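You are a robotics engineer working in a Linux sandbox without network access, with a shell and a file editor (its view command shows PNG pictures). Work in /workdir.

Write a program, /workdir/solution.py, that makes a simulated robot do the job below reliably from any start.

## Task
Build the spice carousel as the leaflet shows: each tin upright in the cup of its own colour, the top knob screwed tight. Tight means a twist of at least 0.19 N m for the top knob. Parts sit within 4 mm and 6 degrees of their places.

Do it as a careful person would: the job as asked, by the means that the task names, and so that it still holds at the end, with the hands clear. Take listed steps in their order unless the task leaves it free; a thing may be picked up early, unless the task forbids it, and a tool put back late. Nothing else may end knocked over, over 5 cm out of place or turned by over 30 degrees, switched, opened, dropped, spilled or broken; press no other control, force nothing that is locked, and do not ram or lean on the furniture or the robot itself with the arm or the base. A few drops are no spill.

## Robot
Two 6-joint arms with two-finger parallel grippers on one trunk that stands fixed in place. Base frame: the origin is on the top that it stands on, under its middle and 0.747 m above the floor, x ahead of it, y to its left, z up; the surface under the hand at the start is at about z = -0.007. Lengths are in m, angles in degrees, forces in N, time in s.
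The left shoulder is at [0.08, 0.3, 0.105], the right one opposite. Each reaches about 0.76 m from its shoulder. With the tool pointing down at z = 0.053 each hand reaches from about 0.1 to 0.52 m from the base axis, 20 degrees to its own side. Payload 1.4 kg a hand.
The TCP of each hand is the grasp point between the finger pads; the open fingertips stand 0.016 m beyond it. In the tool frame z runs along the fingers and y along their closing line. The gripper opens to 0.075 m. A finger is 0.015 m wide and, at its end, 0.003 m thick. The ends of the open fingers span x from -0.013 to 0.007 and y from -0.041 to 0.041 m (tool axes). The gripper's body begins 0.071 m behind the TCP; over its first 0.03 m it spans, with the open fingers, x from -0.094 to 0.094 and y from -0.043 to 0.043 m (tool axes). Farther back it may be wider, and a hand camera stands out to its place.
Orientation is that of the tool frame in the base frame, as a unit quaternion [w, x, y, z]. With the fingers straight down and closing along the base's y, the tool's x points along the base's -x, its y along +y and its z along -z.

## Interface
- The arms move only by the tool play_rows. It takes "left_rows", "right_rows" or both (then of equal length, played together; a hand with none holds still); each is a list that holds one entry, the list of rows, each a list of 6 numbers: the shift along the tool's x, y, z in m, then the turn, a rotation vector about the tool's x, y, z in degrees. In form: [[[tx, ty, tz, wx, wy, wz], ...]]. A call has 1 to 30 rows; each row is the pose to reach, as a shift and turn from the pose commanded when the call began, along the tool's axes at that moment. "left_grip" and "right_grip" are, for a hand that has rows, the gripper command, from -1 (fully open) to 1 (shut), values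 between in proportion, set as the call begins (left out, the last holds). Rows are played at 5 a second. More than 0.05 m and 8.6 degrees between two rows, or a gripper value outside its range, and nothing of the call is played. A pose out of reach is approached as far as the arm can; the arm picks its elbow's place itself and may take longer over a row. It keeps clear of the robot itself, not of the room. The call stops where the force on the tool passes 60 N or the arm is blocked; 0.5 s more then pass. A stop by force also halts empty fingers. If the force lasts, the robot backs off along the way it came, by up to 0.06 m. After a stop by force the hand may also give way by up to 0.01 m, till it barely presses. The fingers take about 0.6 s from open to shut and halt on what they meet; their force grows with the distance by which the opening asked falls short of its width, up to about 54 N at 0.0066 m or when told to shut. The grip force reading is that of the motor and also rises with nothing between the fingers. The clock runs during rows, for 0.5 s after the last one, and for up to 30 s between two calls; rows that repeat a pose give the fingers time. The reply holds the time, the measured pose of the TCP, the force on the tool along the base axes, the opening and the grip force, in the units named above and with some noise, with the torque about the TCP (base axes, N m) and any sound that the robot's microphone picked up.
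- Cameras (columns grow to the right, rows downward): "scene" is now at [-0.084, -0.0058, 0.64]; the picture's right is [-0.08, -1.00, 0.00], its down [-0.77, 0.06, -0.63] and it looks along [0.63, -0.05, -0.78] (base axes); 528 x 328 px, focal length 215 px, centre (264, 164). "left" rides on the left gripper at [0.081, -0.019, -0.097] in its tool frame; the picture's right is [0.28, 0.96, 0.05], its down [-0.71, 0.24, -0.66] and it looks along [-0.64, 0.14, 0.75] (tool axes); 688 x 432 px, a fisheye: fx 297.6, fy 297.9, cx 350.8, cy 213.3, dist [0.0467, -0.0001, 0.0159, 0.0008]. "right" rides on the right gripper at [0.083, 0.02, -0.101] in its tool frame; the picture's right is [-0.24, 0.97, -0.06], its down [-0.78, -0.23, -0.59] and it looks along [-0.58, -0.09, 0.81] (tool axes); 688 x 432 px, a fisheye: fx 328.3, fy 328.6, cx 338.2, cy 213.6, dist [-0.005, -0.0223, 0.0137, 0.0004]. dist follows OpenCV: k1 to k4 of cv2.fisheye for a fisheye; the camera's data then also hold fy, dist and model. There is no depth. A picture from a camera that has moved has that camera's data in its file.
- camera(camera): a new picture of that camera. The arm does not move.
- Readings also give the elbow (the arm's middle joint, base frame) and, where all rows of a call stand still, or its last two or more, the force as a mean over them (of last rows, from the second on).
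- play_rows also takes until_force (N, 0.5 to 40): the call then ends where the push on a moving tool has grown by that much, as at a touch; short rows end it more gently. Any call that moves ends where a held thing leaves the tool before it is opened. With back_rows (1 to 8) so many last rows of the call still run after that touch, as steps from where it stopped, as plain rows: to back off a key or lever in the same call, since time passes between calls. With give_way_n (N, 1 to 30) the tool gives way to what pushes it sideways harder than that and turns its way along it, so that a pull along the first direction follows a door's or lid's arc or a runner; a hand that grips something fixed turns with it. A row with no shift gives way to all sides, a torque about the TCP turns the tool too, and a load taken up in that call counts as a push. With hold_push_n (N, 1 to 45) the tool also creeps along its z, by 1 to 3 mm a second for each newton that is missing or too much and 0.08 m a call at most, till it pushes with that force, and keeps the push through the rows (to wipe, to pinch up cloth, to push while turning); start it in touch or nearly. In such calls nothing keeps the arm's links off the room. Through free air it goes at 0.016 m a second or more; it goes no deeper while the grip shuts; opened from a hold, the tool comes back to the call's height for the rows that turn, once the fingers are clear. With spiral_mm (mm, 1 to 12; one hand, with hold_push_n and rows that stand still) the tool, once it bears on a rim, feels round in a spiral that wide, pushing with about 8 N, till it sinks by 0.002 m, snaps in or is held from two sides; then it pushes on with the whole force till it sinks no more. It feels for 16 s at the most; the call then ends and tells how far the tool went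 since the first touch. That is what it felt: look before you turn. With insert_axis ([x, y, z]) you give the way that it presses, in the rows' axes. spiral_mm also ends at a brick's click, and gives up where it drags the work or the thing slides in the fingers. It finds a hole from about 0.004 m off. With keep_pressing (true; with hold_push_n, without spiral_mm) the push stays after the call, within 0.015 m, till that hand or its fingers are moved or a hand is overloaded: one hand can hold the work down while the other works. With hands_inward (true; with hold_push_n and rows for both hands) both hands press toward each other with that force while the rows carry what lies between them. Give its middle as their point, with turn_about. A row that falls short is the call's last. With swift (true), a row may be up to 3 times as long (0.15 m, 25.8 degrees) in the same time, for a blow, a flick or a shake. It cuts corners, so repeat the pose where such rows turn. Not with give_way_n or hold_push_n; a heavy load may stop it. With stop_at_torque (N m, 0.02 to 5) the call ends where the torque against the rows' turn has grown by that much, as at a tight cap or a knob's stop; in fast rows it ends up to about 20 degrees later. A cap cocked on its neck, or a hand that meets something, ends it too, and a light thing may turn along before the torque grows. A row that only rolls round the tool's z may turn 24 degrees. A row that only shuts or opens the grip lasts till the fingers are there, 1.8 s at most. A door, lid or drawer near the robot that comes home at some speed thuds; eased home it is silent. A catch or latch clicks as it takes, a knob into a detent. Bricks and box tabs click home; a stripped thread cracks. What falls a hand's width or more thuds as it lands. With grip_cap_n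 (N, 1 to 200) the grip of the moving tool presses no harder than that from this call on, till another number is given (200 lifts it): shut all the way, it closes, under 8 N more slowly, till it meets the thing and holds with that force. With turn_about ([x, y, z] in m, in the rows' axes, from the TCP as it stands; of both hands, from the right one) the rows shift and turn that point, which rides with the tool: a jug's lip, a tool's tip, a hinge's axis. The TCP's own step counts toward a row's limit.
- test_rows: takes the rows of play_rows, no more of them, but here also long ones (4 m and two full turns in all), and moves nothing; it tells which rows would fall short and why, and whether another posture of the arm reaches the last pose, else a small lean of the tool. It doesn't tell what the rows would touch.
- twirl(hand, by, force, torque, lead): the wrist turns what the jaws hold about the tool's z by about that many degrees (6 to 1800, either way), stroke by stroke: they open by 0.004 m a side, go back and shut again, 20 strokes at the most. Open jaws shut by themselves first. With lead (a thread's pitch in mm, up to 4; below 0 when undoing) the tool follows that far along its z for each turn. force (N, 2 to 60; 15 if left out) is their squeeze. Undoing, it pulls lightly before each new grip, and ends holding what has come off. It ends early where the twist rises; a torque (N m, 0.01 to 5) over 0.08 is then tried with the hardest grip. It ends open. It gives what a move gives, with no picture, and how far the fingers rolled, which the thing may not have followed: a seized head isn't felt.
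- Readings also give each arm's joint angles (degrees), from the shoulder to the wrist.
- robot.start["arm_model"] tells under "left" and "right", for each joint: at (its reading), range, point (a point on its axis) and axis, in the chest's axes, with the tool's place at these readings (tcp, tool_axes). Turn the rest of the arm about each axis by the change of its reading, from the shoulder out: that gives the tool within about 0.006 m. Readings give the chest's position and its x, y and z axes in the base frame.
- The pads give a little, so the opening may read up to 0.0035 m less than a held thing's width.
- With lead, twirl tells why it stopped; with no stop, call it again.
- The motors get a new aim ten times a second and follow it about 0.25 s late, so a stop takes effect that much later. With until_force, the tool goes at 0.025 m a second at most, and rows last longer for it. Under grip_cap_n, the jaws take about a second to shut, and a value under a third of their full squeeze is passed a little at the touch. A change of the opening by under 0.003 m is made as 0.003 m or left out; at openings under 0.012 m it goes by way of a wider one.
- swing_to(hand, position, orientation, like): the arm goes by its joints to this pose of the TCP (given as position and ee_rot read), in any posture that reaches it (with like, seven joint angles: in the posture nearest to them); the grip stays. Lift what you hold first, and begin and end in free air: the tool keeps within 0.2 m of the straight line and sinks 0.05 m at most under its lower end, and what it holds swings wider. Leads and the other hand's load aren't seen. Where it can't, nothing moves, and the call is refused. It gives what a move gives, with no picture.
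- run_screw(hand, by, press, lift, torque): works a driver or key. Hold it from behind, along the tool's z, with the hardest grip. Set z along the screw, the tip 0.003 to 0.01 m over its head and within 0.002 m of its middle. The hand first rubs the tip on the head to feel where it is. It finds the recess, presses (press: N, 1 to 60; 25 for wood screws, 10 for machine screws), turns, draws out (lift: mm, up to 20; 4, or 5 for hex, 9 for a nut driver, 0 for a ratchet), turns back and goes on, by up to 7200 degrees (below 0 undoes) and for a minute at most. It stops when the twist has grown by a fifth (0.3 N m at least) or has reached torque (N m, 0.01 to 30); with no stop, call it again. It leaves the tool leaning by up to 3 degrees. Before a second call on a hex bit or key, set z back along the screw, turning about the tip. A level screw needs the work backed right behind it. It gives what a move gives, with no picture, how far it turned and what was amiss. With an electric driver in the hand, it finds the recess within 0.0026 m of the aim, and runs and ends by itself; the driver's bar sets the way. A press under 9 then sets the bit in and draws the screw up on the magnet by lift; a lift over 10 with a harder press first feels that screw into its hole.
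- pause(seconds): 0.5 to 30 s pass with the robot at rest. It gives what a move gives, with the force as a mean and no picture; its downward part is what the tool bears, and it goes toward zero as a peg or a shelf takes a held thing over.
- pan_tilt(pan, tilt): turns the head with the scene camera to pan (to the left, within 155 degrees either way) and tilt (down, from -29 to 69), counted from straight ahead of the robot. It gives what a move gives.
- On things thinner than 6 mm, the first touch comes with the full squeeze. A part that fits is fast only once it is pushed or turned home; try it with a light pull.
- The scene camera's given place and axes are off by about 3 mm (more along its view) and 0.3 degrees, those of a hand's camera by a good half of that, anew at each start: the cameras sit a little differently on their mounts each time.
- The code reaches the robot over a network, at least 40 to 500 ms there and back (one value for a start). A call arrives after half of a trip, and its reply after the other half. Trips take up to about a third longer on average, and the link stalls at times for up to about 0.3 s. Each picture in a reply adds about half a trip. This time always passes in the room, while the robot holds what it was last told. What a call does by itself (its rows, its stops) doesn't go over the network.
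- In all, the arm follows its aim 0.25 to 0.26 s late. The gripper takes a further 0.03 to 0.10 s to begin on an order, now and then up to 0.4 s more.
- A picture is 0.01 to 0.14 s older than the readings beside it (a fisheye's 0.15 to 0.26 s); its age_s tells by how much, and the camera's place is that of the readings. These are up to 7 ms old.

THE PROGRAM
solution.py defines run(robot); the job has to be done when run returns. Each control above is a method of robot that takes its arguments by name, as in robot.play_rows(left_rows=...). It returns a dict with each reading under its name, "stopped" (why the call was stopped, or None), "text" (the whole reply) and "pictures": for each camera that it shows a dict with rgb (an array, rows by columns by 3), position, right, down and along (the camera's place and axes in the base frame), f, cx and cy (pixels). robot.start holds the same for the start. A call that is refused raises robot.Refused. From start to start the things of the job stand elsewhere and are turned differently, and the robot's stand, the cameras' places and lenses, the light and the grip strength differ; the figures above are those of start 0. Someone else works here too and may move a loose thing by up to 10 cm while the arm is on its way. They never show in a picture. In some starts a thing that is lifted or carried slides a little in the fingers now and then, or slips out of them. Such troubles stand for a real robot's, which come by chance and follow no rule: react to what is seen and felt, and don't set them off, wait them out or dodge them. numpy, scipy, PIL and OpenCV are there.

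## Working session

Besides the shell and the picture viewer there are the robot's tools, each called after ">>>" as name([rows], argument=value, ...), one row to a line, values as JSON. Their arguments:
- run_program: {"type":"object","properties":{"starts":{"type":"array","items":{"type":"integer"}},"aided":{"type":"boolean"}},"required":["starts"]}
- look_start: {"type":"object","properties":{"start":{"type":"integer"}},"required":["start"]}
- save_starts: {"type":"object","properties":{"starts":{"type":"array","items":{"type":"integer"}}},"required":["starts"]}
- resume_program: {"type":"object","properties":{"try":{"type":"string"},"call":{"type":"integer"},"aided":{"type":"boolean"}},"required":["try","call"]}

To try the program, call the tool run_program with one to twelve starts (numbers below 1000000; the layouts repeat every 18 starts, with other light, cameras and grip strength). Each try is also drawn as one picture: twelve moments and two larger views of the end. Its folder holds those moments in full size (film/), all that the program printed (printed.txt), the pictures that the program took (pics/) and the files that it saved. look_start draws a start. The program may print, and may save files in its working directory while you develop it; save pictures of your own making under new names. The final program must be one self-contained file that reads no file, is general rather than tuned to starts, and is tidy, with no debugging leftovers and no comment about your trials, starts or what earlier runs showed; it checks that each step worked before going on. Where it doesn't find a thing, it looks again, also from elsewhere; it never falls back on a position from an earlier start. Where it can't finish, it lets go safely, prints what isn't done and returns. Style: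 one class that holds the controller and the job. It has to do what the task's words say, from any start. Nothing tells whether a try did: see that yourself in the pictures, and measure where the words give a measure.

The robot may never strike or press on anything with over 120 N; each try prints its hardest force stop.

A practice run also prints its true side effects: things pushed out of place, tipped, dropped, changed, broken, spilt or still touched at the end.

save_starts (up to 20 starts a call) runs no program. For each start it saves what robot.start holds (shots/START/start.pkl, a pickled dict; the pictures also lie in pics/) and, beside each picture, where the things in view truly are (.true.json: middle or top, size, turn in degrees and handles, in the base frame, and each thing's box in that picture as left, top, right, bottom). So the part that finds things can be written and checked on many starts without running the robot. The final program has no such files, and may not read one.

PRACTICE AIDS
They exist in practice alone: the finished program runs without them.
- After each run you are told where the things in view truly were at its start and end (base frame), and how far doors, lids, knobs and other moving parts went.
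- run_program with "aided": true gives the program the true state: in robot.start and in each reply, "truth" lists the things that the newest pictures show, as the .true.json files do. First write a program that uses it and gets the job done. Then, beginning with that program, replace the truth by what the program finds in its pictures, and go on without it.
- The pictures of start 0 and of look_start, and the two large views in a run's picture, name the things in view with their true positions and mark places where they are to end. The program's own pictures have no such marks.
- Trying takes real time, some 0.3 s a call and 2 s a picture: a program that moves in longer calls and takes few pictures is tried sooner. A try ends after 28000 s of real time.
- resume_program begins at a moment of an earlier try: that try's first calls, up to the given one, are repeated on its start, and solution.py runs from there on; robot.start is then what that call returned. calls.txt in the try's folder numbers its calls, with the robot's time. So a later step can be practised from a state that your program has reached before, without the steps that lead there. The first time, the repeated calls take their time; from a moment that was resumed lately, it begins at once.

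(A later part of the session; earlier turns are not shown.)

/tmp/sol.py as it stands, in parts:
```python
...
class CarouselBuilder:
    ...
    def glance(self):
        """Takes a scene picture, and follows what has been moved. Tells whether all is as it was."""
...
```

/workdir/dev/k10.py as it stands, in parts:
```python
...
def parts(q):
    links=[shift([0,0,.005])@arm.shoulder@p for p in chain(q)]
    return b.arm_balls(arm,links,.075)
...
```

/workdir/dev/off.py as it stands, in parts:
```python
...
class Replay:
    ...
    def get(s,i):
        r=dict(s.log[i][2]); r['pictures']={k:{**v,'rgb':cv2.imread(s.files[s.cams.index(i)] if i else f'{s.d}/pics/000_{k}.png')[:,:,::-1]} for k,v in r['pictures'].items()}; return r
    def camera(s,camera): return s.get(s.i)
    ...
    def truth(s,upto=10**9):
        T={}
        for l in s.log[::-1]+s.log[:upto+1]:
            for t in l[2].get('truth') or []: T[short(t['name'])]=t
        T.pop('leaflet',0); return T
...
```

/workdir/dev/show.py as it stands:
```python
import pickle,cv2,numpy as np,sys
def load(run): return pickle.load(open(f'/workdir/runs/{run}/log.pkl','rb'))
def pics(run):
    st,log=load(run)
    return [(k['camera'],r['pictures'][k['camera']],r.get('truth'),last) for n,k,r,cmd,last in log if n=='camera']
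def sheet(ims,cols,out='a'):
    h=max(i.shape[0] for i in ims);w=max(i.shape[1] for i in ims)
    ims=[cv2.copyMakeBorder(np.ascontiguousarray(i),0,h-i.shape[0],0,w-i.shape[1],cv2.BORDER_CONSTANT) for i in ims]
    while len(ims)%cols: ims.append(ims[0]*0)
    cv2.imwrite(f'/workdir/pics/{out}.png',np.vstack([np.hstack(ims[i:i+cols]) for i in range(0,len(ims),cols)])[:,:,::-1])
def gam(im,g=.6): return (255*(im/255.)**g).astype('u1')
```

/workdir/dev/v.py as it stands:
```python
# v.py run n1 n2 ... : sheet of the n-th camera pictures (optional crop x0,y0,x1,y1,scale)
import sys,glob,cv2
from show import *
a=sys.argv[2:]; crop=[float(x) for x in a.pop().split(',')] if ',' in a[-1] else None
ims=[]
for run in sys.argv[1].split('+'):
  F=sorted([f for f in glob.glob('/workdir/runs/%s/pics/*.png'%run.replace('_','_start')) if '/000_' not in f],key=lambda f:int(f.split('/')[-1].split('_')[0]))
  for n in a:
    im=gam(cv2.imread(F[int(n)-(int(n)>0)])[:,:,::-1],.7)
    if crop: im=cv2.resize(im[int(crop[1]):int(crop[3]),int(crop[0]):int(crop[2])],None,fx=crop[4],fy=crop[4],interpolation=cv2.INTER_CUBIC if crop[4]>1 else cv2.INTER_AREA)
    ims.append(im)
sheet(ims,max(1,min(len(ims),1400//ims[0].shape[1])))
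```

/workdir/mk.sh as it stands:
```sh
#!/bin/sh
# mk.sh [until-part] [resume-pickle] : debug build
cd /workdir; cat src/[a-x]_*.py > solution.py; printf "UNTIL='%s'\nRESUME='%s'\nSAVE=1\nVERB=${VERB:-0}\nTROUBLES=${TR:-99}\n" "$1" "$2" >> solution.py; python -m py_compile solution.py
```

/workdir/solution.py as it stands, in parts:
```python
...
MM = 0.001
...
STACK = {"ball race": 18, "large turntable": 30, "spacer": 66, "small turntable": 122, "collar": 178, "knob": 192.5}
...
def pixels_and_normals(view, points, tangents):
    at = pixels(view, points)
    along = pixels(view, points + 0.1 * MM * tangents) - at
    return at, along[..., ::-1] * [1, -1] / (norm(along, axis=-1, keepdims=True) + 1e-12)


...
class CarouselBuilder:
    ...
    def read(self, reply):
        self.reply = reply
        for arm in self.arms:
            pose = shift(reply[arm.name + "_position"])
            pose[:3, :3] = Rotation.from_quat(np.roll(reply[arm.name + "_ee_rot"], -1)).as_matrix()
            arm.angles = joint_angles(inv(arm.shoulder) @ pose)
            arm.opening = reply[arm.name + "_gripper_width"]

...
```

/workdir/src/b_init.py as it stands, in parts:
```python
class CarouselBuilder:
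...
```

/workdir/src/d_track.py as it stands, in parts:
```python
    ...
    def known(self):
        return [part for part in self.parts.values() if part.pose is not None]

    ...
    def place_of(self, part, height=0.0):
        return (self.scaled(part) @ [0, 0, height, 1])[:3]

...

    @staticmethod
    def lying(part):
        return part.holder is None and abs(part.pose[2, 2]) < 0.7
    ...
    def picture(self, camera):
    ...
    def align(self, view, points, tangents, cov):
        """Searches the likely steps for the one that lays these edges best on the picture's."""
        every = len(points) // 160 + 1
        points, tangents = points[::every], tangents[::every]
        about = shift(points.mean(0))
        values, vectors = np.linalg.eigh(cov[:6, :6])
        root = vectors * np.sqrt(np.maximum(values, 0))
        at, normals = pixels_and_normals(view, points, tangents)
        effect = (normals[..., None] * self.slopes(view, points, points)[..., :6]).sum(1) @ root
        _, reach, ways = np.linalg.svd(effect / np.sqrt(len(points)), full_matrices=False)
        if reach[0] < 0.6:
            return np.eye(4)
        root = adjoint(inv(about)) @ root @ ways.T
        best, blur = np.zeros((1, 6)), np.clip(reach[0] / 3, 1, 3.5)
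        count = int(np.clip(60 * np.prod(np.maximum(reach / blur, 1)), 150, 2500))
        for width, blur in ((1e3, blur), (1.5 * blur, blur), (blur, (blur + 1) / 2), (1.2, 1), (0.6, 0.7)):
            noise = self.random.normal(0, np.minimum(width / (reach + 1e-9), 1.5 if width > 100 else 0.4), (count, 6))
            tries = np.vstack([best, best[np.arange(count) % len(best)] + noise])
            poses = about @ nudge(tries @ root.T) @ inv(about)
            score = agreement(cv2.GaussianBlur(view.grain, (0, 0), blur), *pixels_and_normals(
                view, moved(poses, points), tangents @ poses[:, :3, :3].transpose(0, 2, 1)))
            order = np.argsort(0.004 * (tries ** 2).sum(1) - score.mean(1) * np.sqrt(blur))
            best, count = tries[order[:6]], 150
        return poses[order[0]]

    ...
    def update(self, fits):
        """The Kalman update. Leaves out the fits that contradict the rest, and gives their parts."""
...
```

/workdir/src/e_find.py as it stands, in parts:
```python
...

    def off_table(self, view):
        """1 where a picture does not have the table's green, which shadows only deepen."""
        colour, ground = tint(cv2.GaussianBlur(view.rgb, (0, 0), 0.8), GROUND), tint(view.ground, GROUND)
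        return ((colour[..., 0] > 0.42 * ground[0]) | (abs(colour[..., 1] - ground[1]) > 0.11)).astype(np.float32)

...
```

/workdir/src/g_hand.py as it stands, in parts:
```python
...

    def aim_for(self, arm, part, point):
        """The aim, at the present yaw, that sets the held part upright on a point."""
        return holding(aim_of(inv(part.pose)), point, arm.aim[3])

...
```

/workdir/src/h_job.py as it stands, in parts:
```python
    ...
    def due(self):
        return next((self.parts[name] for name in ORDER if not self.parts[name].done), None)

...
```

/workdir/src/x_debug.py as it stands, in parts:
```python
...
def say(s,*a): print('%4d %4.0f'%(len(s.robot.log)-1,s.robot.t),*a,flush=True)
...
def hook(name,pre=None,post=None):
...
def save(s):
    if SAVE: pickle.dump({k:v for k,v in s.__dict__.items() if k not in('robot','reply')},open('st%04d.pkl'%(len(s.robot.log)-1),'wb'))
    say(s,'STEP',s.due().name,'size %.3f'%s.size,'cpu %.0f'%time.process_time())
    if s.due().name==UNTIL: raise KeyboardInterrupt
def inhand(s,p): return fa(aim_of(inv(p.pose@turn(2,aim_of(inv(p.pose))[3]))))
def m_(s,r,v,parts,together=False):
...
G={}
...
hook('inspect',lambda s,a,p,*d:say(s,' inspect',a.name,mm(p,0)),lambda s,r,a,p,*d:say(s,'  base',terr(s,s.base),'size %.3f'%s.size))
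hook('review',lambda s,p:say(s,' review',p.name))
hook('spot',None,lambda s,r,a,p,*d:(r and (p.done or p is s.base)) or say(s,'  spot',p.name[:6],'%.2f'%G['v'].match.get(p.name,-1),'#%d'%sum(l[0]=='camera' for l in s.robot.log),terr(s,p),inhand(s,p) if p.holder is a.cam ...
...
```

```bash
cd /workdir && awk 'length>120{print FILENAME": "$0}' src/[a-w]_*.py
```

```text
src/d_track.py:         frame = np.hypot(columns - picture["cx"], rows - picture["cy"]) < (1.0 if "dist" in picture else 9) * picture["f"]
src/e_find.py:         for kinds in (["base"], ["large turntable"], ["small turntable"], ["tin", "ball race", "spacer", "knob", "collar"]):
src/f_plan.py:         return ease * (1 - 0.05 * (abs(yaw) - aside) ** 2 - np.interp(reach, (0.18, 0.26, 0.4, 0.8), (0.12, 0, 0, 0.32)))
src/g_hand.py:         return part.name in STACK and norm(offset[:2]) < 0.012 and offset[2] < (-2.5 if part.name == "knob" else -16) * MM
src/g_hand.py:         """A free spot and aim that suit these grips, if possible one from which the part can go straight to its seat."""
```

```bash
cd /workdir && python - <<'E'
def sub(p,a,b):
    p='src/'+p; s=open(p).read(); assert s.count(a)==1,(p,a,s.count(a)); open(p,'w').write(s.replace(a,b))
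sub('d_track.py','''        frame = np.hypot(columns - picture["cx"], rows - picture["cy"]) < (1.0 if "dist" in picture else 9) * picture["f"]
''','''        rim = picture["f"] if "dist" in picture else np.inf
        frame = np.hypot(columns - picture["cx"], rows - picture["cy"]) < rim
''')
sub('d_track.py','''        at, normals = pixels_and_normals(view, points, tangents)
        effect''','''        _, normals = pixels_and_normals(view, points, tangents)
        effect''')
sub('e_find.py','''        for kinds in (["base"], ["large turntable"], ["small turntable"], ["tin", "ball race", "spacer", "knob", "collar"]):
''','''        small = ["tin", "ball race", "spacer", "knob", "collar"]
        for kinds in (["base"], ["large turntable"], ["small turntable"], small):
''')
sub('e_find.py','    def off_table(self, view):','    @staticmethod\n    def off_table(view):')
sub('f_plan.py','''        return ease * (1 - 0.05 * (abs(yaw) - aside) ** 2 - np.interp(reach, (0.18, 0.26, 0.4, 0.8), (0.12, 0, 0, 0.32)))
''','''        strain = np.interp(reach, (0.18, 0.26, 0.4, 0.8), (0.12, 0, 0, 0.32))
        return ease * (1 - 0.05 * (abs(yaw) - aside) ** 2 - strain)
''')
sub('g_hand.py','''        return part.name in STACK and norm(offset[:2]) < 0.012 and offset[2] < (-2.5 if part.name == "knob" else -16) * MM
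''','''        depth = (2.5 if part.name == "knob" else 16) * MM
        return part.name in STACK and norm(offset[:2]) < 0.012 and offset[2] < -depth
''')
sub('g_hand.py','"""A free spot and aim that suit these grips, if possible one from which the part can go straight to its seat."""','"""A free spot and aim that suit these grips; at best one from which the part can go on to its seat."""')
sub('g_hand.py','    def aim_for(self, arm, part, point):','    @staticmethod\n    def aim_for(arm, part, point):')
E
cat src/[a-w]_*.py > solution.py; python -m py_compile solution.py; awk 'length>120' solution.py | wc -l; cd dev; OMP_NUM_THREADS=1 timeout 250 python mock.py 1 1 1 3 4; cat f1.py | head -40
```

```text
0
1 [34. 15.] 13s sim 1320 588 balL44>56:0 pepL22* colL12* larL46>56:0 papL22 cinR22 turL12 popR30 oreR22 garL12 spaL46>46:0 smaL42>42:0 cumR46 pepL22 sumR12* sumL46 ginR38 colL34 knoL38 ['The knob was tightened with 0.50 N m.']
3 [25. 20.] 10s sim 1258 555 balL38>55:0 smaL12* larL46>56:0 papR22* papL22 cinL22 turR46 popR22 oreR30 garR38 spaR52>52:0 smaL42>42:0 cumR46 pepR38 sumL38 ginR46 colL34 knoL38 ['The knob was tightened with 0.50 N m.']
4 [35. 10.] 11s sim 1413 594 balR44>55:0 cinR12* garR22* colL12* larL46>56:0 papR30 cinL12 turR30 popR38 oreL12 garR22 spaR46>46:0 smaL42>42:0 cumR38 pepL38 sumL22 ginR30 colR40 knoR12* knoL44 ['The knob was tightened with 0.50 N m.']
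from off import *
import copy
run=sys.argv[1]; name=sys.argv[2]; R=Replay(run.replace('_','_start')); a,z=int(sys.argv[3]),int(sys.argv[4])
sts=[int(f[-8:-4]) for f in sorted(glob.glob(R.d+'/st*.pkl'))]; ims=[]
for i in [c for c in R.cams if a<=c<=z]:
    b=load(run,max(s for s in sts if s<i)); p=b.parts[name]; p.pose=p.holder=None; b.setbacks=1; b.robot=R
    v=R.view(b,i); b.measure(v,b.known()); t=time.time()
    S=sorted(b.sightings(v,p.kind,b.unexplained(v),b.size),key=lambda s:-b.worth_of(v,s,p))
    b.find(v); T=R.truth(i)[name]
    print(i,v.camera.name,'%.1fs'%(time.time()-t),[('%.2f/%.2f'%(s.match,b.worth_of(v,s,p)),round(s.pose[2,2]),round(np.arctan2(*s.pose[1::-1,2])/DEG)) for s in S[:3]],end=' ')
    print('none' if p.pose is None else ((b.place_of(p,SHAPES[p.kind].height/2)-[0,0,b.state[1]]-T['centre'])*1000).round(1),'' if p.pose is None else (round(np.arctan2(*p.pose[1::-1,2])/DEG),round(p.pose[2,2],2),round(v.match[name],2)),T['centre'],T['tilt'])
    u=pixels(v,np.array(T['centre'])).astype(int); im=np.pad(draw(b,v,4),((200,200),(200,200),(0,0)))
    if 0<u[0]<v.rgb.shape[1] and 0<u[1]<v.rgb.shape[0]: ims.append(im[u[1]*4+50:u[1]*4+350,u[0]*4+50:u[0]*4+350])
sheet(ims[:12],4)
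```

```bash
cd /workdir/dev && cat > sv.py <<'E'
from off import *
for d in sorted(glob.glob('/workdir/runs/03[267]_start*')):
    R=Replay(d.split('/')[-1]); b=CarouselBuilder(R)
    for i in R.cams[:3]:
        R.i=i; b.read(R.log[i-1][2]); b.glance()
    T=R.truth(i); e={n:norm(b.place_of(p)[:2]-T[n]['centre'][:2])*1000 for n,p in b.parts.items() if p.pose is not None and n in T}
    print(d[-12:],[n for n,p in b.parts.items() if p.pose is None],'knob %.1f'%e.get('knob',-1),'max %.1f'%max(e.values()))
E
OMP_NUM_THREADS=1 timeout 550 python sv.py
```

```text
/032_start54 [] knob 7.7 max 7.7
/032_start56 [] knob 3.1 max 3.9
/032_start57 [] knob -1.0 max 8.7
/032_start58 [] knob 4.1 max 4.6
/032_start59 [] knob -1.0 max 7.2
/032_start61 [] knob 2.3 max 6.7
/032_start64 ['garlic'] knob 7.7 max 10.6
/032_start67 [] knob 0.4 max 4.9
/036_start55 [] knob 1.3 max 4.8
/036_start56 [] knob 2.6 max 3.4
/036_start57 [] knob 3.6 max 8.4
/036_start59 [] knob 6.2 max 7.6
/036_start61 [] knob 2.2 max 6.7
/036_start63 [] knob 6.4 max 8.3
/036_start69 [] knob 5.8 max 11.8
/036_start71 [] knob 2.7 max 6.4
037_start100 ['garlic'] knob 4.2 max 8.5
037_start101 [] knob 5.0 max 8.3
037_start102 [] knob 6.8 max 13.3
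037_start103 [] knob 2.6 max 3.5
```

>>> run_program(starts=[104,105,106,107,108,109,110,111,112,113])

```text
start 104: the program ran to its end; ended at 1512 s after 823 calls; force stops 0; side effects: none; picture: runs/038_start104/film.png
truly, at the start (base frame, m): carousel base middle [0.276, 0.157, 0.102], turned -77.0 degrees; ball race middle [0.095, 0.171, 0.003], turned 152.0 degrees; paprika tin middle [0.446, 0.124, 0.025], turned -160.0 degrees; turmeric tin middle [0.221, -0.074, 0.025], turned -44.0 degrees; oregano tin middle [0.284, -0.188, 0.025], turned -102.0 degrees; cinnamon tin middle [0.097, 0.082, 0.025], turned 71.0 degrees; poppy tin middle [0.424, -0.172, 0.025], turned 160.0 degrees; garlic tin middle [0.218, 0.05, 0.025], turned -54.0 degrees; large turntable middle [0.225, 0.494, 0.015], turned 15.0 degrees; cumin tin middle [0.337, -0.049, 0.025], turned 176.0 degrees; sumac tin middle [0.396, 0.246, 0.025], turned -96.0 degrees; pepper tin middle [0.452, 0.054, 0.025], turned 171.0 degrees; ginger tin middle [0.456, -0.033, 0.025], turned 4.0 degrees; small turntable middle [0.439, 0.417, 0.026], turned 99.0 degrees; spacer column middle [0.26, 0.294, 0.026], turned -38.0 degrees; brass collar middle [0.4, 0.108, 0.003], turned -166.0 degrees
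truly, at the end (base frame, m): turmeric tin middle [0.252, 0.26, 0.062], turned 8.0 degrees; oregano tin middle [0.176, 0.255, 0.062], turned -140.0 degrees; cinnamon tin middle [0.142, 0.185, 0.062], turned 52.0 degrees; poppy tin middle [0.185, 0.122, 0.062], turned -148.0 degrees; garlic tin middle [0.262, 0.128, 0.062], turned -77.0 degrees; large turntable middle [0.219, 0.191, 0.046], turned -26.0 degrees; cumin tin middle [0.223, 0.244, 0.157], turned -145.0 degrees; sumac tin middle [0.166, 0.194, 0.157], turned -87.0 degrees; pepper tin middle [0.214, 0.138, 0.157], turned -159.0 degrees; ginger tin middle [0.272, 0.187, 0.157], turned 44.0 degrees; small turntable middle [0.219, 0.191, 0.151], turned 41.0 degrees; brass collar middle [0.219, 0.191, 0.186], turned 140.0 degrees; top knob middle [0.219, 0.191, 0.213], turned 43.0 degrees
Trying again: something has been moved
The carousel is built. The knob was tightened with 0.41 N m.

start 105: the program ran to its end; ended at 1271 s after 721 calls; force stops 0; side effects: none; picture: runs/038_start105/film.png
truly, at the start (base frame, m): carousel base middle [0.241, 0.351, 0.092], turned -81.0 degrees; ball race middle [0.411, 0.178, -0.002], turned -125.0 degrees; paprika tin middle [0.25, -0.078, 0.019], turned 21.0 degrees; turmeric tin middle [0.04, -0.131, 0.019], turned -62.0 degrees; oregano tin middle [0.394, -0.094, 0.019], turned -81.0 degrees; cinnamon tin middle [0.324, 0.028, 0.019], turned 60.0 degrees; poppy tin middle [0.208, 0.189, 0.019], turned 68.0 degrees; garlic tin middle [0.464, 0.044, 0.019], turned 141.0 degrees; large turntable middle [0.376, 0.57, 0.01], turned 163.0 degrees; cumin tin middle [0.456, -0.184, 0.019], turned 60.0 degrees; sumac tin middle [0.229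, -0.305, 0.019], turned -10.0 degrees; pepper tin middle [0.241, 0.084, 0.019], turned 7.0 degrees; ginger tin middle [0.381, -0.162, 0.019], turned 152.0 degrees; small turntable middle [0.464, 0.31, 0.019], turned -112.0 degrees; spacer column middle [0.212, 0.024, 0.019], turned 120.0 degrees; brass collar middle [0.399, 0.099, -0.002], turned -178.0 degrees
truly, at the end (base frame, m): paprika tin middle [0.169, 0.333, 0.054], turned -79.0 degrees; turmeric tin middle [0.22, 0.281, 0.054], turned -4.0 degrees; oregano tin middle [0.291, 0.298, 0.054], turned 9.0 degrees; garlic tin middle [0.189, 0.403, 0.054], turned 151.0 degrees; large turntable middle [0.24, 0.351, 0.039], turned 164.0 degrees; cumin tin middle [0.244, 0.301, 0.144], turned 150.0 degrees; sumac tin middle [0.291, 0.355, 0.144], turned 60.0 degrees; pepper tin middle [0.238, 0.401, 0.144], turned 127.0 degrees; ginger tin middle [0.19, 0.347, 0.144], turned -148.0 degrees; small turntable middle [0.241, 0.351, 0.139], turned -131.0 degrees; brass collar middle [0.241, 0.351, 0.172], turned -108.0 degrees; top knob middle [0.24, 0.351, 0.197], turned 23.0 degrees
Trying again: there is no free way for the left hand
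Trying again: there is no free way for the left hand
Trying again: there is no free way for the left hand
Trying again: there is no free way for the left hand
Trying again: there is no free way for the left hand
The carousel is built. The knob was tightened with 0.40 N m.

start 106: the program ran to its end; ended at 599 s after 254 calls; force stops 0; side effects: none; picture: runs/038_start106/film.png
truly, at the start (base frame, m): carousel base middle [0.312, 0.181, 0.088], turned -97.0 degrees; ball race middle [0.196, 0.317, -0.004], turned -86.0 degrees; paprika tin middle [0.462, 0.045, 0.017], turned -177.0 degrees; turmeric tin middle [0.126, 0.01, 0.017], turned 33.0 degrees; oregano tin middle [0.477, 0.274, 0.017], turned -173.0 degrees; cinnamon tin middle [0.241, -0.005, 0.017], turned -6.0 degrees; poppy tin middle [0.225, -0.218, 0.017], turned -123.0 degrees; garlic tin middle [0.276, -0.12, 0.017], turned 118.0 degrees; large turntable middle [0.156, 0.5, 0.008], turned -89.0 degrees; cumin tin middle [0.37, -0.285, 0.017], turned -139.0 degrees; sumac tin middle [0.323, -0.017, 0.017], turned -150.0 degrees; pepper tin middle [0.46, 0.139, 0.017], turned -78.0 degrees; ginger tin middle [0.155, 0.148, 0.017], turned 132.0 degrees; small turntable middle [0.376, 0.41, 0.017], turned -91.0 degrees; spacer column middle [0.207, 0.068, 0.017], turned 132.0 degrees; brass collar middle [0.479, -0.011, -0.004], turned 17.0 degrees
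truly, at the end (base frame, m): carousel base middle [0.311, 0.182, 0.088], turned -102.0 degrees; paprika tin middle [0.363, 0.001, 0.011], turned -179.0 degrees; turmeric tin middle [0.126, 0.01, 0.017], turned 33.0 degrees; oregano tin middle [0.477, 0.274, 0.017], turned -173.0 degrees; cinnamon tin middle [0.241, -0.005, 0.017], turned -6.0 degrees; poppy tin middle [0.225, -0.218, 0.017], turned -123.0 degrees; garlic tin middle [0.276, -0.12, 0.017], turned 118.0 degrees; large turntable middle [0.312, 0.182, 0.037], turned 114.0 degrees; cumin tin middle [0.37, -0.285, 0.017], turned -139.0 degrees; sumac tin middle [0.322, -0.017, 0.017], turned -150.0 degrees; pepper tin middle [0.46, 0.139, 0.017], turned -78.0 degrees; ginger tin middle [0.155, 0.148, 0.017], turned 132.0 degrees; small turntable middle [0.376, 0.41, 0.017], turned -91.0 degrees; spacer column middle [0.207, 0.068, 0.017], turned 132.0 degrees; brass collar middle [0.484, -0.015, -0.004], turned 17.0 degrees; top knob middle [0.436, -0.075, 0.007], turned -166.0 degrees
Trying again: stopped in row 5 (left hand): the held thing left the tool; the commanded pose is now the measured one
Trying again: the paprika is not in the hand
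Trying again: no hand can reach the paprika
Trying again: no hand can reach the paprika
Trying again: no hand can reach the paprika
Trying again: no hand can reach the paprika
Trying again: no hand can reach the paprika
Trying again: no hand can reach the paprika
Trying again: no hand can reach the paprika
Trying again: no hand can reach the paprika
Trying again: no hand can reach the paprika
Trying again: no hand can reach the paprika
Trying again: no hand can reach the paprika
Trying again: no hand can reach the paprika
Trying again: no hand can reach the paprika
Trying again: no hand can reach the paprika
Trying again: no hand can reach the paprika
Trying again: no hand can reach the paprika
Trying again: no hand can reach the paprika
Trying again: no hand can reach the paprika
Trying again: no hand can reach the paprika
Trying again: no hand can reach the paprika
Trying again: no hand can reach the paprika
Trying again: no hand can reach the paprika
Not done: paprika, cinnamon, turmeric, poppy, oregano, garlic, spacer, small turntable, cumin, pepper, sumac, ginger, collar, knob

start 107: the program ran to its end; ended at 1591 s after 869 calls; force stops 0; side effects: none; picture: runs/038_start107/film.png
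truly, at the start (base frame, m): carousel base middle [0.171, 0.121, 0.097], turned 161.0 degrees; ball race middle [0.462, 0.069, -0.002], turned 26.0 degrees; paprika tin middle [0.375, 0.071, 0.02], turned 31.0 degrees; turmeric tin middle [0.26, -0.33, 0.02], turned 138.0 degrees; oregano tin middle [0.048, -0.149, 0.02], turned -84.0 degrees; cinnamon tin middle [0.263, -0.017, 0.02], turned -5.0 degrees; poppy tin middle [0.507, -0.256, 0.02], turned -63.0 degrees; garlic tin middle [0.303, -0.12, 0.02], turned 85.0 degrees; large turntable middle [0.207, 0.509, 0.011], turned 65.0 degrees; cumin tin middle [0.399, -0.155, 0.02], turned -33.0 degrees; sumac tin middle [0.185, -0.257, 0.02], turned 143.0 degrees; pepper tin middle [0.374, -0.069, 0.02], turned -143.0 degrees; ginger tin middle [0.237, -0.104, 0.02], turned -108.0 degrees; small turntable middle [0.4, 0.24, 0.021], turned -108.0 degrees; spacer column middle [0.194, -0.02, 0.021], turned -120.0 degrees; brass collar middle [0.528, -0.125, -0.002], turned 36.0 degrees
truly, at the end (base frame, m): turmeric tin middle [0.213, 0.17, 0.057], turned -106.0 degrees; oregano tin middle [0.136, 0.174, 0.057], turned -28.0 degrees; cinnamon tin middle [0.094, 0.11, 0.057], turned -51.0 degrees; poppy tin middle [0.128, 0.041, 0.057], turned 63.0 degrees; garlic tin middle [0.204, 0.037, 0.057], turned 90.0 degrees; large turntable middle [0.17, 0.105, 0.041], turned -33.0 degrees; cumin tin middle [0.165, 0.052, 0.151], turned 17.0 degrees; sumac tin middle [0.222, 0.1, 0.151], turned -153.0 degrees; pepper tin middle [0.175, 0.157, 0.151], turned -107.0 degrees; ginger tin middle [0.119, 0.109, 0.151], turned -129.0 degrees; small turntable middle [0.17, 0.105, 0.145], turned -139.0 degrees; spacer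 column middle [0.17, 0.106, 0.088], turned -101.0 degrees; brass collar middle [0.17, 0.105, 0.18], turned 37.0 degrees; top knob middle [0.17, 0.105, 0.206], turned 67.0 degrees
Trying again: there is no free way for the left hand
The carousel is built. The knob was tightened with 0.50 N m.

start 108: the program ran to its end; ended at 7303 s after 3086 calls; force stops 0; side effects: none; picture: runs/038_start108/film.png
truly, at the start (base frame, m): carousel base middle [0.385, 0.194, 0.095], turned -108.0 degrees; ball race middle [0.099, 0.143, -0.001], turned -8.0 degrees; paprika tin middle [0.22, -0.112, 0.021], turned 116.0 degrees; turmeric tin middle [0.138, 0.063, 0.021], turned 134.0 degrees; oregano tin middle [0.288, -0.291, 0.021], turned -60.0 degrees; cinnamon tin middle [0.465, 0.016, 0.021], turned 67.0 degrees; poppy tin middle [0.38, -0.016, 0.021], turned 176.0 degrees; garlic tin middle [0.333, -0.195, 0.021], turned 26.0 degrees; large turntable middle [0.411, 0.57, 0.011], turned 119.0 degrees; cumin tin middle [0.48, 0.106, 0.021], turned 108.0 degrees; sumac tin middle [0.459, -0.138, 0.021], turned -69.0 degrees; pepper tin middle [0.227, 0.146, 0.021], turned 146.0 degrees; ginger tin middle [0.325, 0.079, 0.021], turned 144.0 degrees; small turntable middle [0.478, 0.339, 0.021], turned -92.0 degrees; spacer column middle [0.295, -0.071, 0.021], turned 151.0 degrees; brass collar middle [0.346, -0.096, -0.001], turned 178.0 degrees
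truly, at the end (base frame, m): carousel base middle [0.385, 0.194, 0.095], turned -108.0 degrees; ball race middle [0.099, 0.143, -0.001], turned -8.0 degrees; paprika tin middle [0.22, -0.112, 0.021], turned 116.0 degrees; turmeric tin middle [0.138, 0.063, 0.021], turned 134.0 degrees; oregano tin middle [0.288, -0.291, 0.021], turned -60.0 degrees; cinnamon tin middle [0.465, 0.016, 0.021], turned 67.0 degrees; poppy tin middle [0.38, -0.016, 0.021], turned 176.0 degrees; garlic tin middle [0.333, -0.195, 0.021], turned 26.0 degrees; large turntable middle [0.411, 0.57, 0.011], turned 119.0 degrees; cumin tin middle [0.48, 0.106, 0.021], turned 108.0 degrees; sumac tin middle [0.459, -0.138, 0.021], turned -69.0 degrees; pepper tin middle [0.227, 0.146, 0.021], turned 146.0 degrees; ginger tin middle [0.325, 0.079, 0.021], turned 144.0 degrees; small turntable middle [0.478, 0.339, 0.021], turned -92.0 degrees; spacer column middle [0.295, -0.071, 0.021], turned 151.0 degrees; brass collar middle [0.346, -0.096, -0.001], turned 178.0 degrees
Trying again: not all parts can be found
Trying again: not all parts can be found
Trying again: not all parts can be found
Trying again: not all parts can be found
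Trying again: not all parts can be found
Trying again: not all parts can be found
Trying again: not all parts can be found
Trying again: not all parts can be found
Trying again: not all parts can be found
Trying again: not all parts can be found
Trying again: not all parts can be found
Trying again: not all parts can be found
Trying again: not all parts can be found
Trying again: not all parts can be found
Trying again: not all parts can be found
Trying again: not all parts can be found
Trying again: not all parts can be found
Trying again: not all parts can be found
Trying again: not all parts can be found
Trying again: not all parts can be found
Trying again: not all parts can be found
Trying again: not all parts can be found
Trying again: not all parts can be found
Trying again: not all parts can be found
Trying again: not all parts can be found
Trying again: not all parts can be found
Trying again: not all parts can be found
Trying again: not all parts can be found
Trying again: not all parts can be found
Trying again: not all parts can be found
Not done: ball race, large turntable, paprika, cinnamon, turmeric, poppy, oregano, garlic, spacer, small turntable, cumin, pepper, sumac, ginger, collar, knob

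start 109: the program ran to its end; ended at 1950 s after 877 calls; force stops 0; side effects: none; picture: runs/038_start109/film.png
truly, at the start (base frame, m): carousel base middle [0.284, 0.168, 0.097], turned -93.0 degrees; ball race middle [0.469, 0.22, -0.003], turned -26.0 degrees; paprika tin middle [0.433, -0.02, 0.019], turned -55.0 degrees; turmeric tin middle [0.255, -0.047, 0.019], turned -97.0 degrees; oregano tin middle [0.493, -0.056, 0.019], turned -48.0 degrees; cinnamon tin middle [0.393, -0.103, 0.019], turned -137.0 degrees; poppy tin middle [0.29, -0.247, 0.019], turned -95.0 degrees; garlic tin middle [0.152, 0.215, 0.019], turned -1.0 degrees; large turntable middle [0.161, 0.553, 0.009], turned -177.0 degrees; cumin tin middle [0.534, -0.263, 0.019], turned 16.0 degrees; sumac tin middle [0.31, -0.38, 0.019], turned -111.0 degrees; pepper tin middle [0.488, 0.082, 0.019], turned -127.0 degrees; ginger tin middle [0.136, 0.128, 0.019], turned 92.0 degrees; small turntable middle [0.431, 0.358, 0.02], turned -107.0 degrees; spacer column middle [0.203, -0.146, 0.02], turned 117.0 degrees; brass collar middle [0.364, 0.036, -0.003], turned -143.0 degrees
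truly, at the end (base frame, m): paprika tin middle [0.26, 0.247, 0.057], turned -18.0 degrees; turmeric tin middle [0.204, 0.192, 0.057], turned -79.0 degrees; oregano tin middle [0.225, 0.117, 0.057], turned 40.0 degrees; cinnamon tin middle [0.3, 0.096, 0.057], turned -140.0 degrees; large turntable middle [0.28, 0.172, 0.041], turned 75.0 degrees; cumin tin middle [0.273, 0.12, 0.153], turned 73.0 degrees; sumac tin middle [0.332, 0.166, 0.153], turned -61.0 degrees; pepper tin middle [0.286, 0.225, 0.153], turned -130.0 degrees; ginger tin middle [0.227, 0.177, 0.153], turned 101.0 degrees; small turntable middle [0.28, 0.172, 0.147], turned -142.0 degrees; brass collar middle [0.28, 0.172, 0.183], turned 130.0 degrees; top knob middle [0.28, 0.172, 0.21], turned -69.0 degrees
Trying again: stopped in row 8 (left hand): the held thing left the tool; the commanded pose is now the measured one
Trying again: the garlic is not in the hand
The carousel is built. The knob was tightened with 0.40 N m.

start 110: the program ran to its end; ended at 4076 s after 1599 calls; force stops 0; side effects: none; picture: runs/038_start110/film.png
truly, at the start (base frame, m): carousel base middle [0.326, 0.165, 0.096], turned -75.0 degrees; paprika tin middle [0.389, -0.085, 0.02], turned 47.0 degrees; turmeric tin middle [0.396, 0.051, 0.02], turned 82.0 degrees; oregano tin middle [0.313, 0.002, 0.02], turned 18.0 degrees; cinnamon tin middle [0.306, -0.358, 0.02], turned -129.0 degrees; poppy tin middle [0.222, -0.049, 0.02], turned -39.0 degrees; garlic tin middle [0.555, -0.15, 0.02], turned 161.0 degrees; large turntable middle [0.303, 0.607, 0.011], turned -172.0 degrees; cumin tin middle [0.111, 0.01, 0.02], turned -36.0 degrees; sumac tin middle [0.25, -0.117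, 0.02], turned 59.0 degrees; pepper tin middle [0.11, -0.151, 0.02], turned 19.0 degrees; ginger tin middle [0.474, -0.262, 0.02], turned -118.0 degrees; small turntable middle [0.405, 0.362, 0.021], turned -77.0 degrees; spacer column middle [0.457, -0.192, 0.021], turned -61.0 degrees; brass collar middle [0.464, -0.07, -0.001], turned -91.0 degrees; top knob middle [0.356, -0.169, 0.01], turned -63.0 degrees
truly, at the end (base frame, m): carousel base middle [0.326, 0.165, 0.096], turned -75.0 degrees; ball race middle [0.139, 0.358, -0.001], turned 84.0 degrees; paprika tin middle [0.389, -0.085, 0.02], turned 47.0 degrees; turmeric tin middle [0.396, 0.051, 0.02], turned 82.0 degrees; oregano tin middle [0.313, 0.002, 0.02], turned 18.0 degrees; cinnamon tin middle [0.242, -0.3, 0.02], turned -134.0 degrees; poppy tin middle [0.222, -0.049, 0.02], turned -39.0 degrees; garlic tin middle [0.555, -0.15, 0.02], turned 161.0 degrees; large turntable middle [0.303, 0.607, 0.011], turned -172.0 degrees; cumin tin middle [0.111, 0.01, 0.02], turned -36.0 degrees; sumac tin middle [0.25, -0.117, 0.02], turned 59.0 degrees; pepper tin middle [0.11, -0.151, 0.02], turned 19.0 degrees; ginger tin middle [0.474, -0.262, 0.02], turned -118.0 degrees; small turntable middle [0.405, 0.362, 0.021], turned -77.0 degrees; spacer column middle [0.457, -0.192, 0.021], turned -61.0 degrees; brass collar middle [0.464, -0.07, -0.001], turned -91.0 degrees
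Trying again: not all parts can be found
Trying again: something has been moved
Trying again: not all parts can be found
Trying again: something has been moved
Trying again: there is no free way for the right hand
Trying again: something has been moved
Trying again: something has been moved
Trying again: there is no free way for the right hand
Trying again: something has been moved
Trying again: something has been moved
Trying again: something has been moved
Trying again: something has been moved
Trying again: something has been moved
Trying again: not all parts can be found
Trying again: there is no free way for the right hand
Trying again: something has been moved
Trying again: something has been moved
Trying again: something has been moved
Trying again: something has been moved
Trying again: there is no free way for the right hand
Trying again: something has been moved
Trying again: not all parts can be found
Trying again: there is no free way for the right hand
Trying again: something has been moved
Trying again: not all parts can be found
Trying again: not all parts can be found
Trying again: not all parts can be found
Trying again: not all parts can be found
Trying again: there is no free way for the right hand
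Trying again: not all parts can be found
Not done: ball race, large turntable, paprika, cinnamon, turmeric, poppy, oregano, garlic, spacer, small turntable, cumin, pepper, sumac, ginger, collar, knob

start 111: the program ran to its end; ended at 2029 s after 858 calls; force stops 1, the hardest at 60 N; side effects: none; picture: runs/038_start111/film.png
truly, at the start (base frame, m): carousel base middle [0.227, 0.171, 0.093], turned -30.0 degrees; ball race middle [0.359, 0.007, 0.002], turned -15.0 degrees; paprika tin middle [0.532, -0.203, 0.022], turned -21.0 degrees; turmeric tin middle [0.489, -0.279, 0.022], turned -132.0 degrees; oregano tin middle [0.367, 0.067, 0.022], turned -75.0 degrees; cinnamon tin middle [0.455, 0.003, 0.022], turned 67.0 degrees; poppy tin middle [0.4, -0.175, 0.022], turned 127.0 degrees; garlic tin middle [0.164, -0.453, 0.022], turned -42.0 degrees; large turntable middle [0.274, 0.438, 0.013], turned -114.0 degrees; cumin tin middle [0.366, -0.281, 0.022], turned 57.0 degrees; sumac tin middle [0.144, 0.011, 0.022], turned 52.0 degrees; pepper tin middle [0.208, -0.253, 0.022], turned 95.0 degrees; ginger tin middle [0.434, -0.108, 0.022], turned -7.0 degrees; small turntable middle [0.417, 0.222, 0.023], turned -84.0 degrees; spacer column middle [0.486, -0.099, 0.023], turned -87.0 degrees; brass collar middle [0.21, -0.168, 0.002], turned 163.0 degrees
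truly, at the end (base frame, m): paprika tin middle [0.273, 0.172, 0.056], turned 61.0 degrees; cinnamon tin middle [0.232, 0.308, 0.056], turned 48.0 degrees; poppy tin middle [0.183, 0.257, 0.056], turned -173.0 degrees; garlic tin middle [0.203, 0.188, 0.056], turned 10.0 degrees; large turntable middle [0.253, 0.24, 0.042], turned -103.0 degrees; cumin tin middle [0.294, 0.215, 0.144], turned 97.0 degrees; sumac tin middle [0.279, 0.282, 0.144], turned 141.0 degrees; pepper tin middle [0.212, 0.266, 0.144], turned 157.0 degrees; ginger tin middle [0.228, 0.199, 0.144], turned 22.0 degrees; small turntable middle [0.253, 0.24, 0.139], turned -77.0 degrees; brass collar middle [0.253, 0.24, 0.171], turned -113.0 degrees; top knob middle [0.253, 0.24, 0.195], turned 173.0 degrees
Trying again: something has been moved
The carousel is built. The knob was tightened with 0.45 N m.

start 112: the program ran to its end; ended at 1634 s after 855 calls; force stops 0; side effects: none; picture: runs/038_start112/film.png
truly, at the start (base frame, m): carousel base middle [0.305, 0.115, 0.096], turned -90.0 degrees; ball race middle [0.191, 0.282, 0.004], turned 55.0 degrees; paprika tin middle [0.201, -0.359, 0.024], turned 139.0 degrees; turmeric tin middle [0.424, -0.133, 0.024], turned -13.0 degrees; oregano tin middle [0.149, 0.005, 0.024], turned -15.0 degrees; cinnamon tin middle [0.326, -0.005, 0.024], turned 77.0 degrees; poppy tin middle [0.339, -0.239, 0.024], turned 109.0 degrees; garlic tin middle [0.426, 0.013, 0.024], turned 44.0 degrees; large turntable middle [0.241, 0.54, 0.015], turned 79.0 degrees; cumin tin middle [0.471, -0.199, 0.024], turned -45.0 degrees; sumac tin middle [0.18, 0.1, 0.024], turned 63.0 degrees; pepper tin middle [0.489, -0.055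, 0.024], turned -10.0 degrees; ginger tin middle [0.25, -0.067, 0.024], turned -168.0 degrees; small turntable middle [0.425, 0.281, 0.025], turned -77.0 degrees; spacer column middle [0.237, -0.179, 0.025], turned 25.0 degrees; brass collar middle [0.429, 0.158, 0.004], turned -48.0 degrees
truly, at the end (base frame, m): turmeric tin middle [0.312, 0.184, 0.059], turned -25.0 degrees; oregano tin middle [0.246, 0.154, 0.059], turned -36.0 degrees; cinnamon tin middle [0.241, 0.085, 0.059], turned 75.0 degrees; poppy tin middle [0.298, 0.043, 0.059], turned 139.0 degrees; large turntable middle [0.305, 0.114, 0.044], turned -5.0 degrees; cumin tin middle [0.319, 0.068, 0.146], turned 24.0 degrees; sumac tin middle [0.351, 0.128, 0.146], turned 133.0 degrees; pepper tin middle [0.29, 0.161, 0.146], turned 59.0 degrees; ginger tin middle [0.259, 0.1, 0.146], turned -98.0 degrees; small turntable middle [0.305, 0.114, 0.141], turned -118.0 degrees; brass collar middle [0.305, 0.114, 0.174], turned -17.0 degrees; top knob middle [0.305, 0.114, 0.198], turned 4.0 degrees
Trying again: the pepper is not where it was
The carousel is built. The knob was tightened with 0.38 N m.

start 113: the program ran to its end; ended at 1715 s after 816 calls; force stops 0; side effects: none; picture: runs/038_start113/film.png
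truly, at the start (base frame, m): carousel base middle [0.177, 0.093, 0.095], turned 135.0 degrees; ball race middle [0.482, 0.056, 0.0], turned -156.0 degrees; paprika tin middle [0.38, -0.253, 0.021], turned 10.0 degrees; turmeric tin middle [0.182, -0.471, 0.021], turned -47.0 degrees; oregano tin middle [0.37, -0.163, 0.021], turned 121.0 degrees; cinnamon tin middle [0.291, -0.15, 0.021], turned -83.0 degrees; poppy tin middle [0.276, -0.223, 0.021], turned 53.0 degrees; garlic tin middle [0.176, -0.075, 0.021], turned 95.0 degrees; large turntable middle [0.362, 0.428, 0.012], turned -166.0 degrees; cumin tin middle [0.549, -0.266, 0.021], turned 136.0 degrees; sumac tin middle [0.416, -0.395, 0.021], turned -142.0 degrees; pepper tin middle [0.467, -0.116, 0.021], turned 129.0 degrees; ginger tin middle [0.159, -0.23, 0.021], turned 25.0 degrees; small turntable middle [0.438, 0.183, 0.022], turned -98.0 degrees; spacer column middle [0.322, -0.09, 0.022], turned 92.0 degrees; brass collar middle [0.312, -0.002, 0.0], turned 18.0 degrees
truly, at the end (base frame, m): carousel base middle [0.175, 0.093, 0.095], turned 134.0 degrees; paprika tin middle [0.105, 0.069, 0.057], turned 102.0 degrees; turmeric tin middle [0.161, 0.02, 0.057], turned -8.0 degrees; poppy tin middle [0.189, 0.165, 0.057], turned 143.0 degrees; garlic tin middle [0.118, 0.141, 0.057], turned 84.0 degrees; large turntable middle [0.175, 0.093, 0.041], turned 169.0 degrees; cumin tin middle [0.191, 0.044, 0.148], turned -173.0 degrees; sumac tin middle [0.222, 0.109, 0.148], turned -101.0 degrees; pepper tin middle [0.158, 0.14, 0.148], turned -161.0 degrees; ginger tin middle [0.126, 0.076, 0.148], turned 85.0 degrees; small turntable middle [0.175, 0.093, 0.143], turned -116.0 degrees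; brass collar middle [0.175, 0.093, 0.176], turned 93.0 degrees; top knob middle [0.175, 0.093, 0.202], turned 64.0 degrees
Trying again: stopped in row 8 (left hand): the held thing left the tool; the commanded pose is now the measured one
Trying again: the small turntable is not in the hand
The carousel is built. The knob was tightened with 0.41 N m.
```

```bash
cd /workdir; cp -r src /tmp/src_038; cp solution.py /tmp/solution_038.py; cd dev && python v.py 038_108+038_110 1 2 3 0,0,528,328,1.3
```

```text
(no output)
```

View /workdir/pics/a.png

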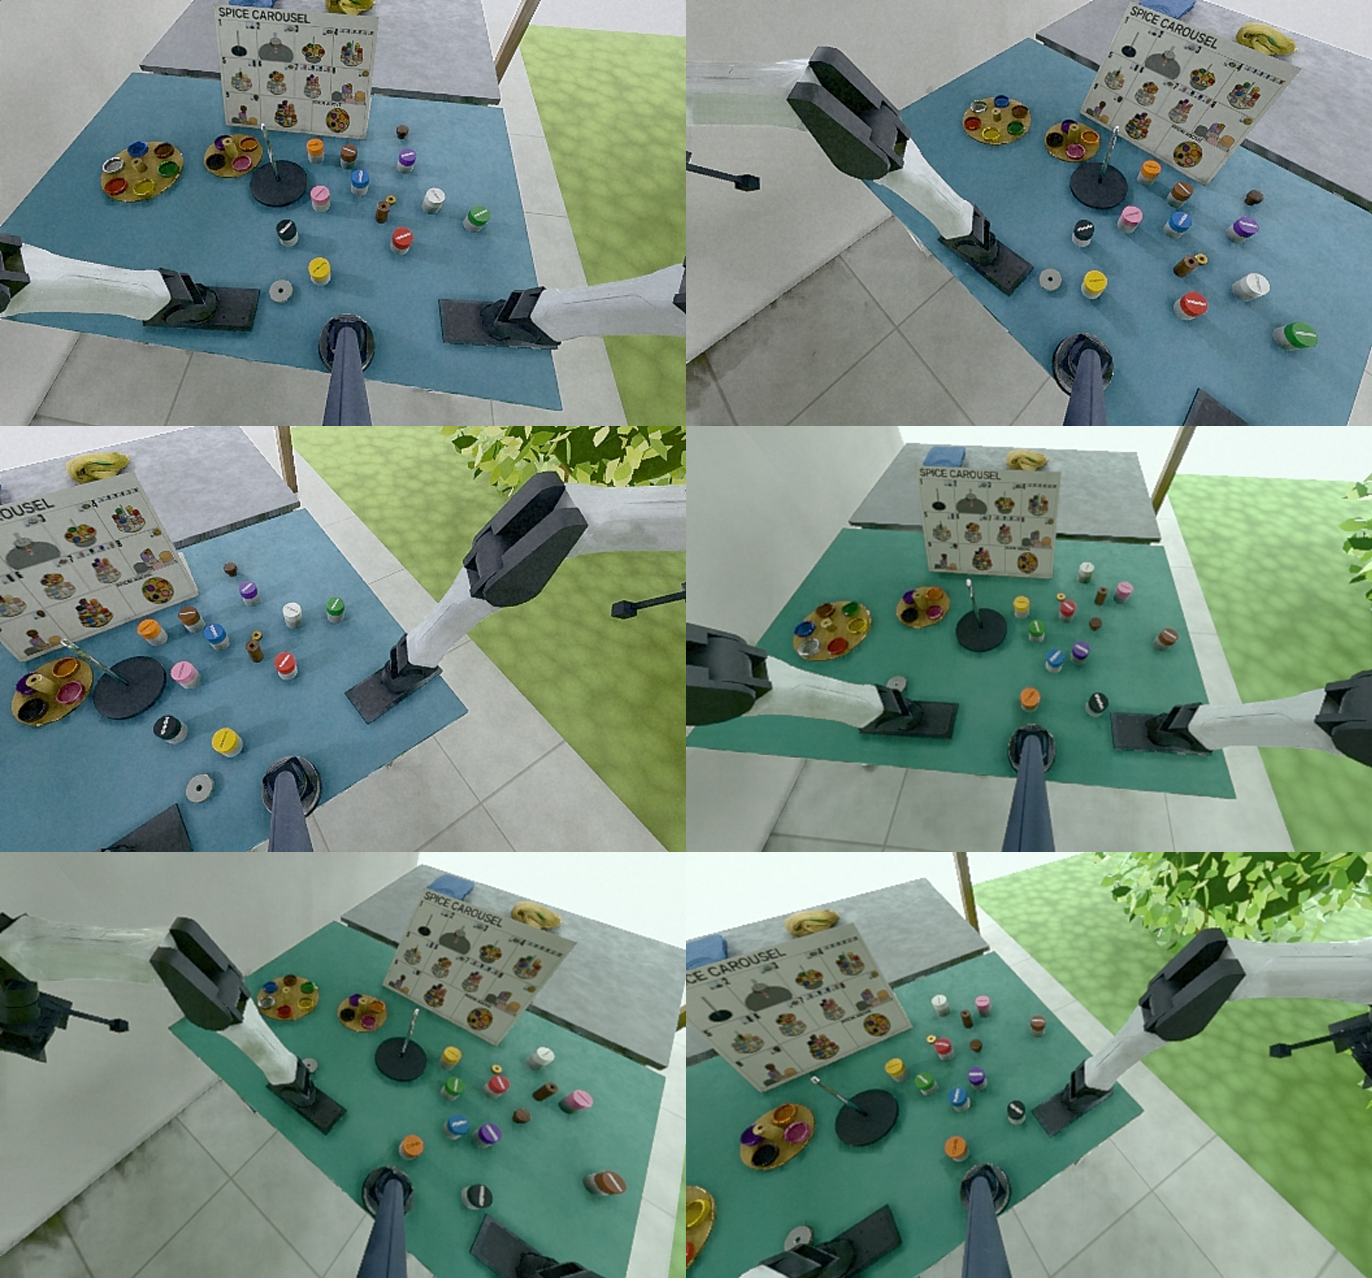

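```bash
cd /workdir && python - <<'E'
p='src/x_debug.py'; s=open(p).read()
s=s.replace("    if s.due().name==UNTIL: raise KeyboardInterrupt\n","    if s.due().name==UNTIL or UNTIL=='survey' and len(s.robot.log)>10: raise KeyboardInterrupt\n")
s=s.replace("hook('review',","hook('find',None,lambda s,r,v:say(s,'  find',v.camera.name,'unknown',[n for n,p in s.parts.items() if p.pose is None]) if G.get('u')!=len(s.known()) and not G.update(u=len(s.known())) else 0)\nhook('review',")
open(p,'w').write(s)
E
TR=4 sh mk.sh survey
```

```text
(no output)
```

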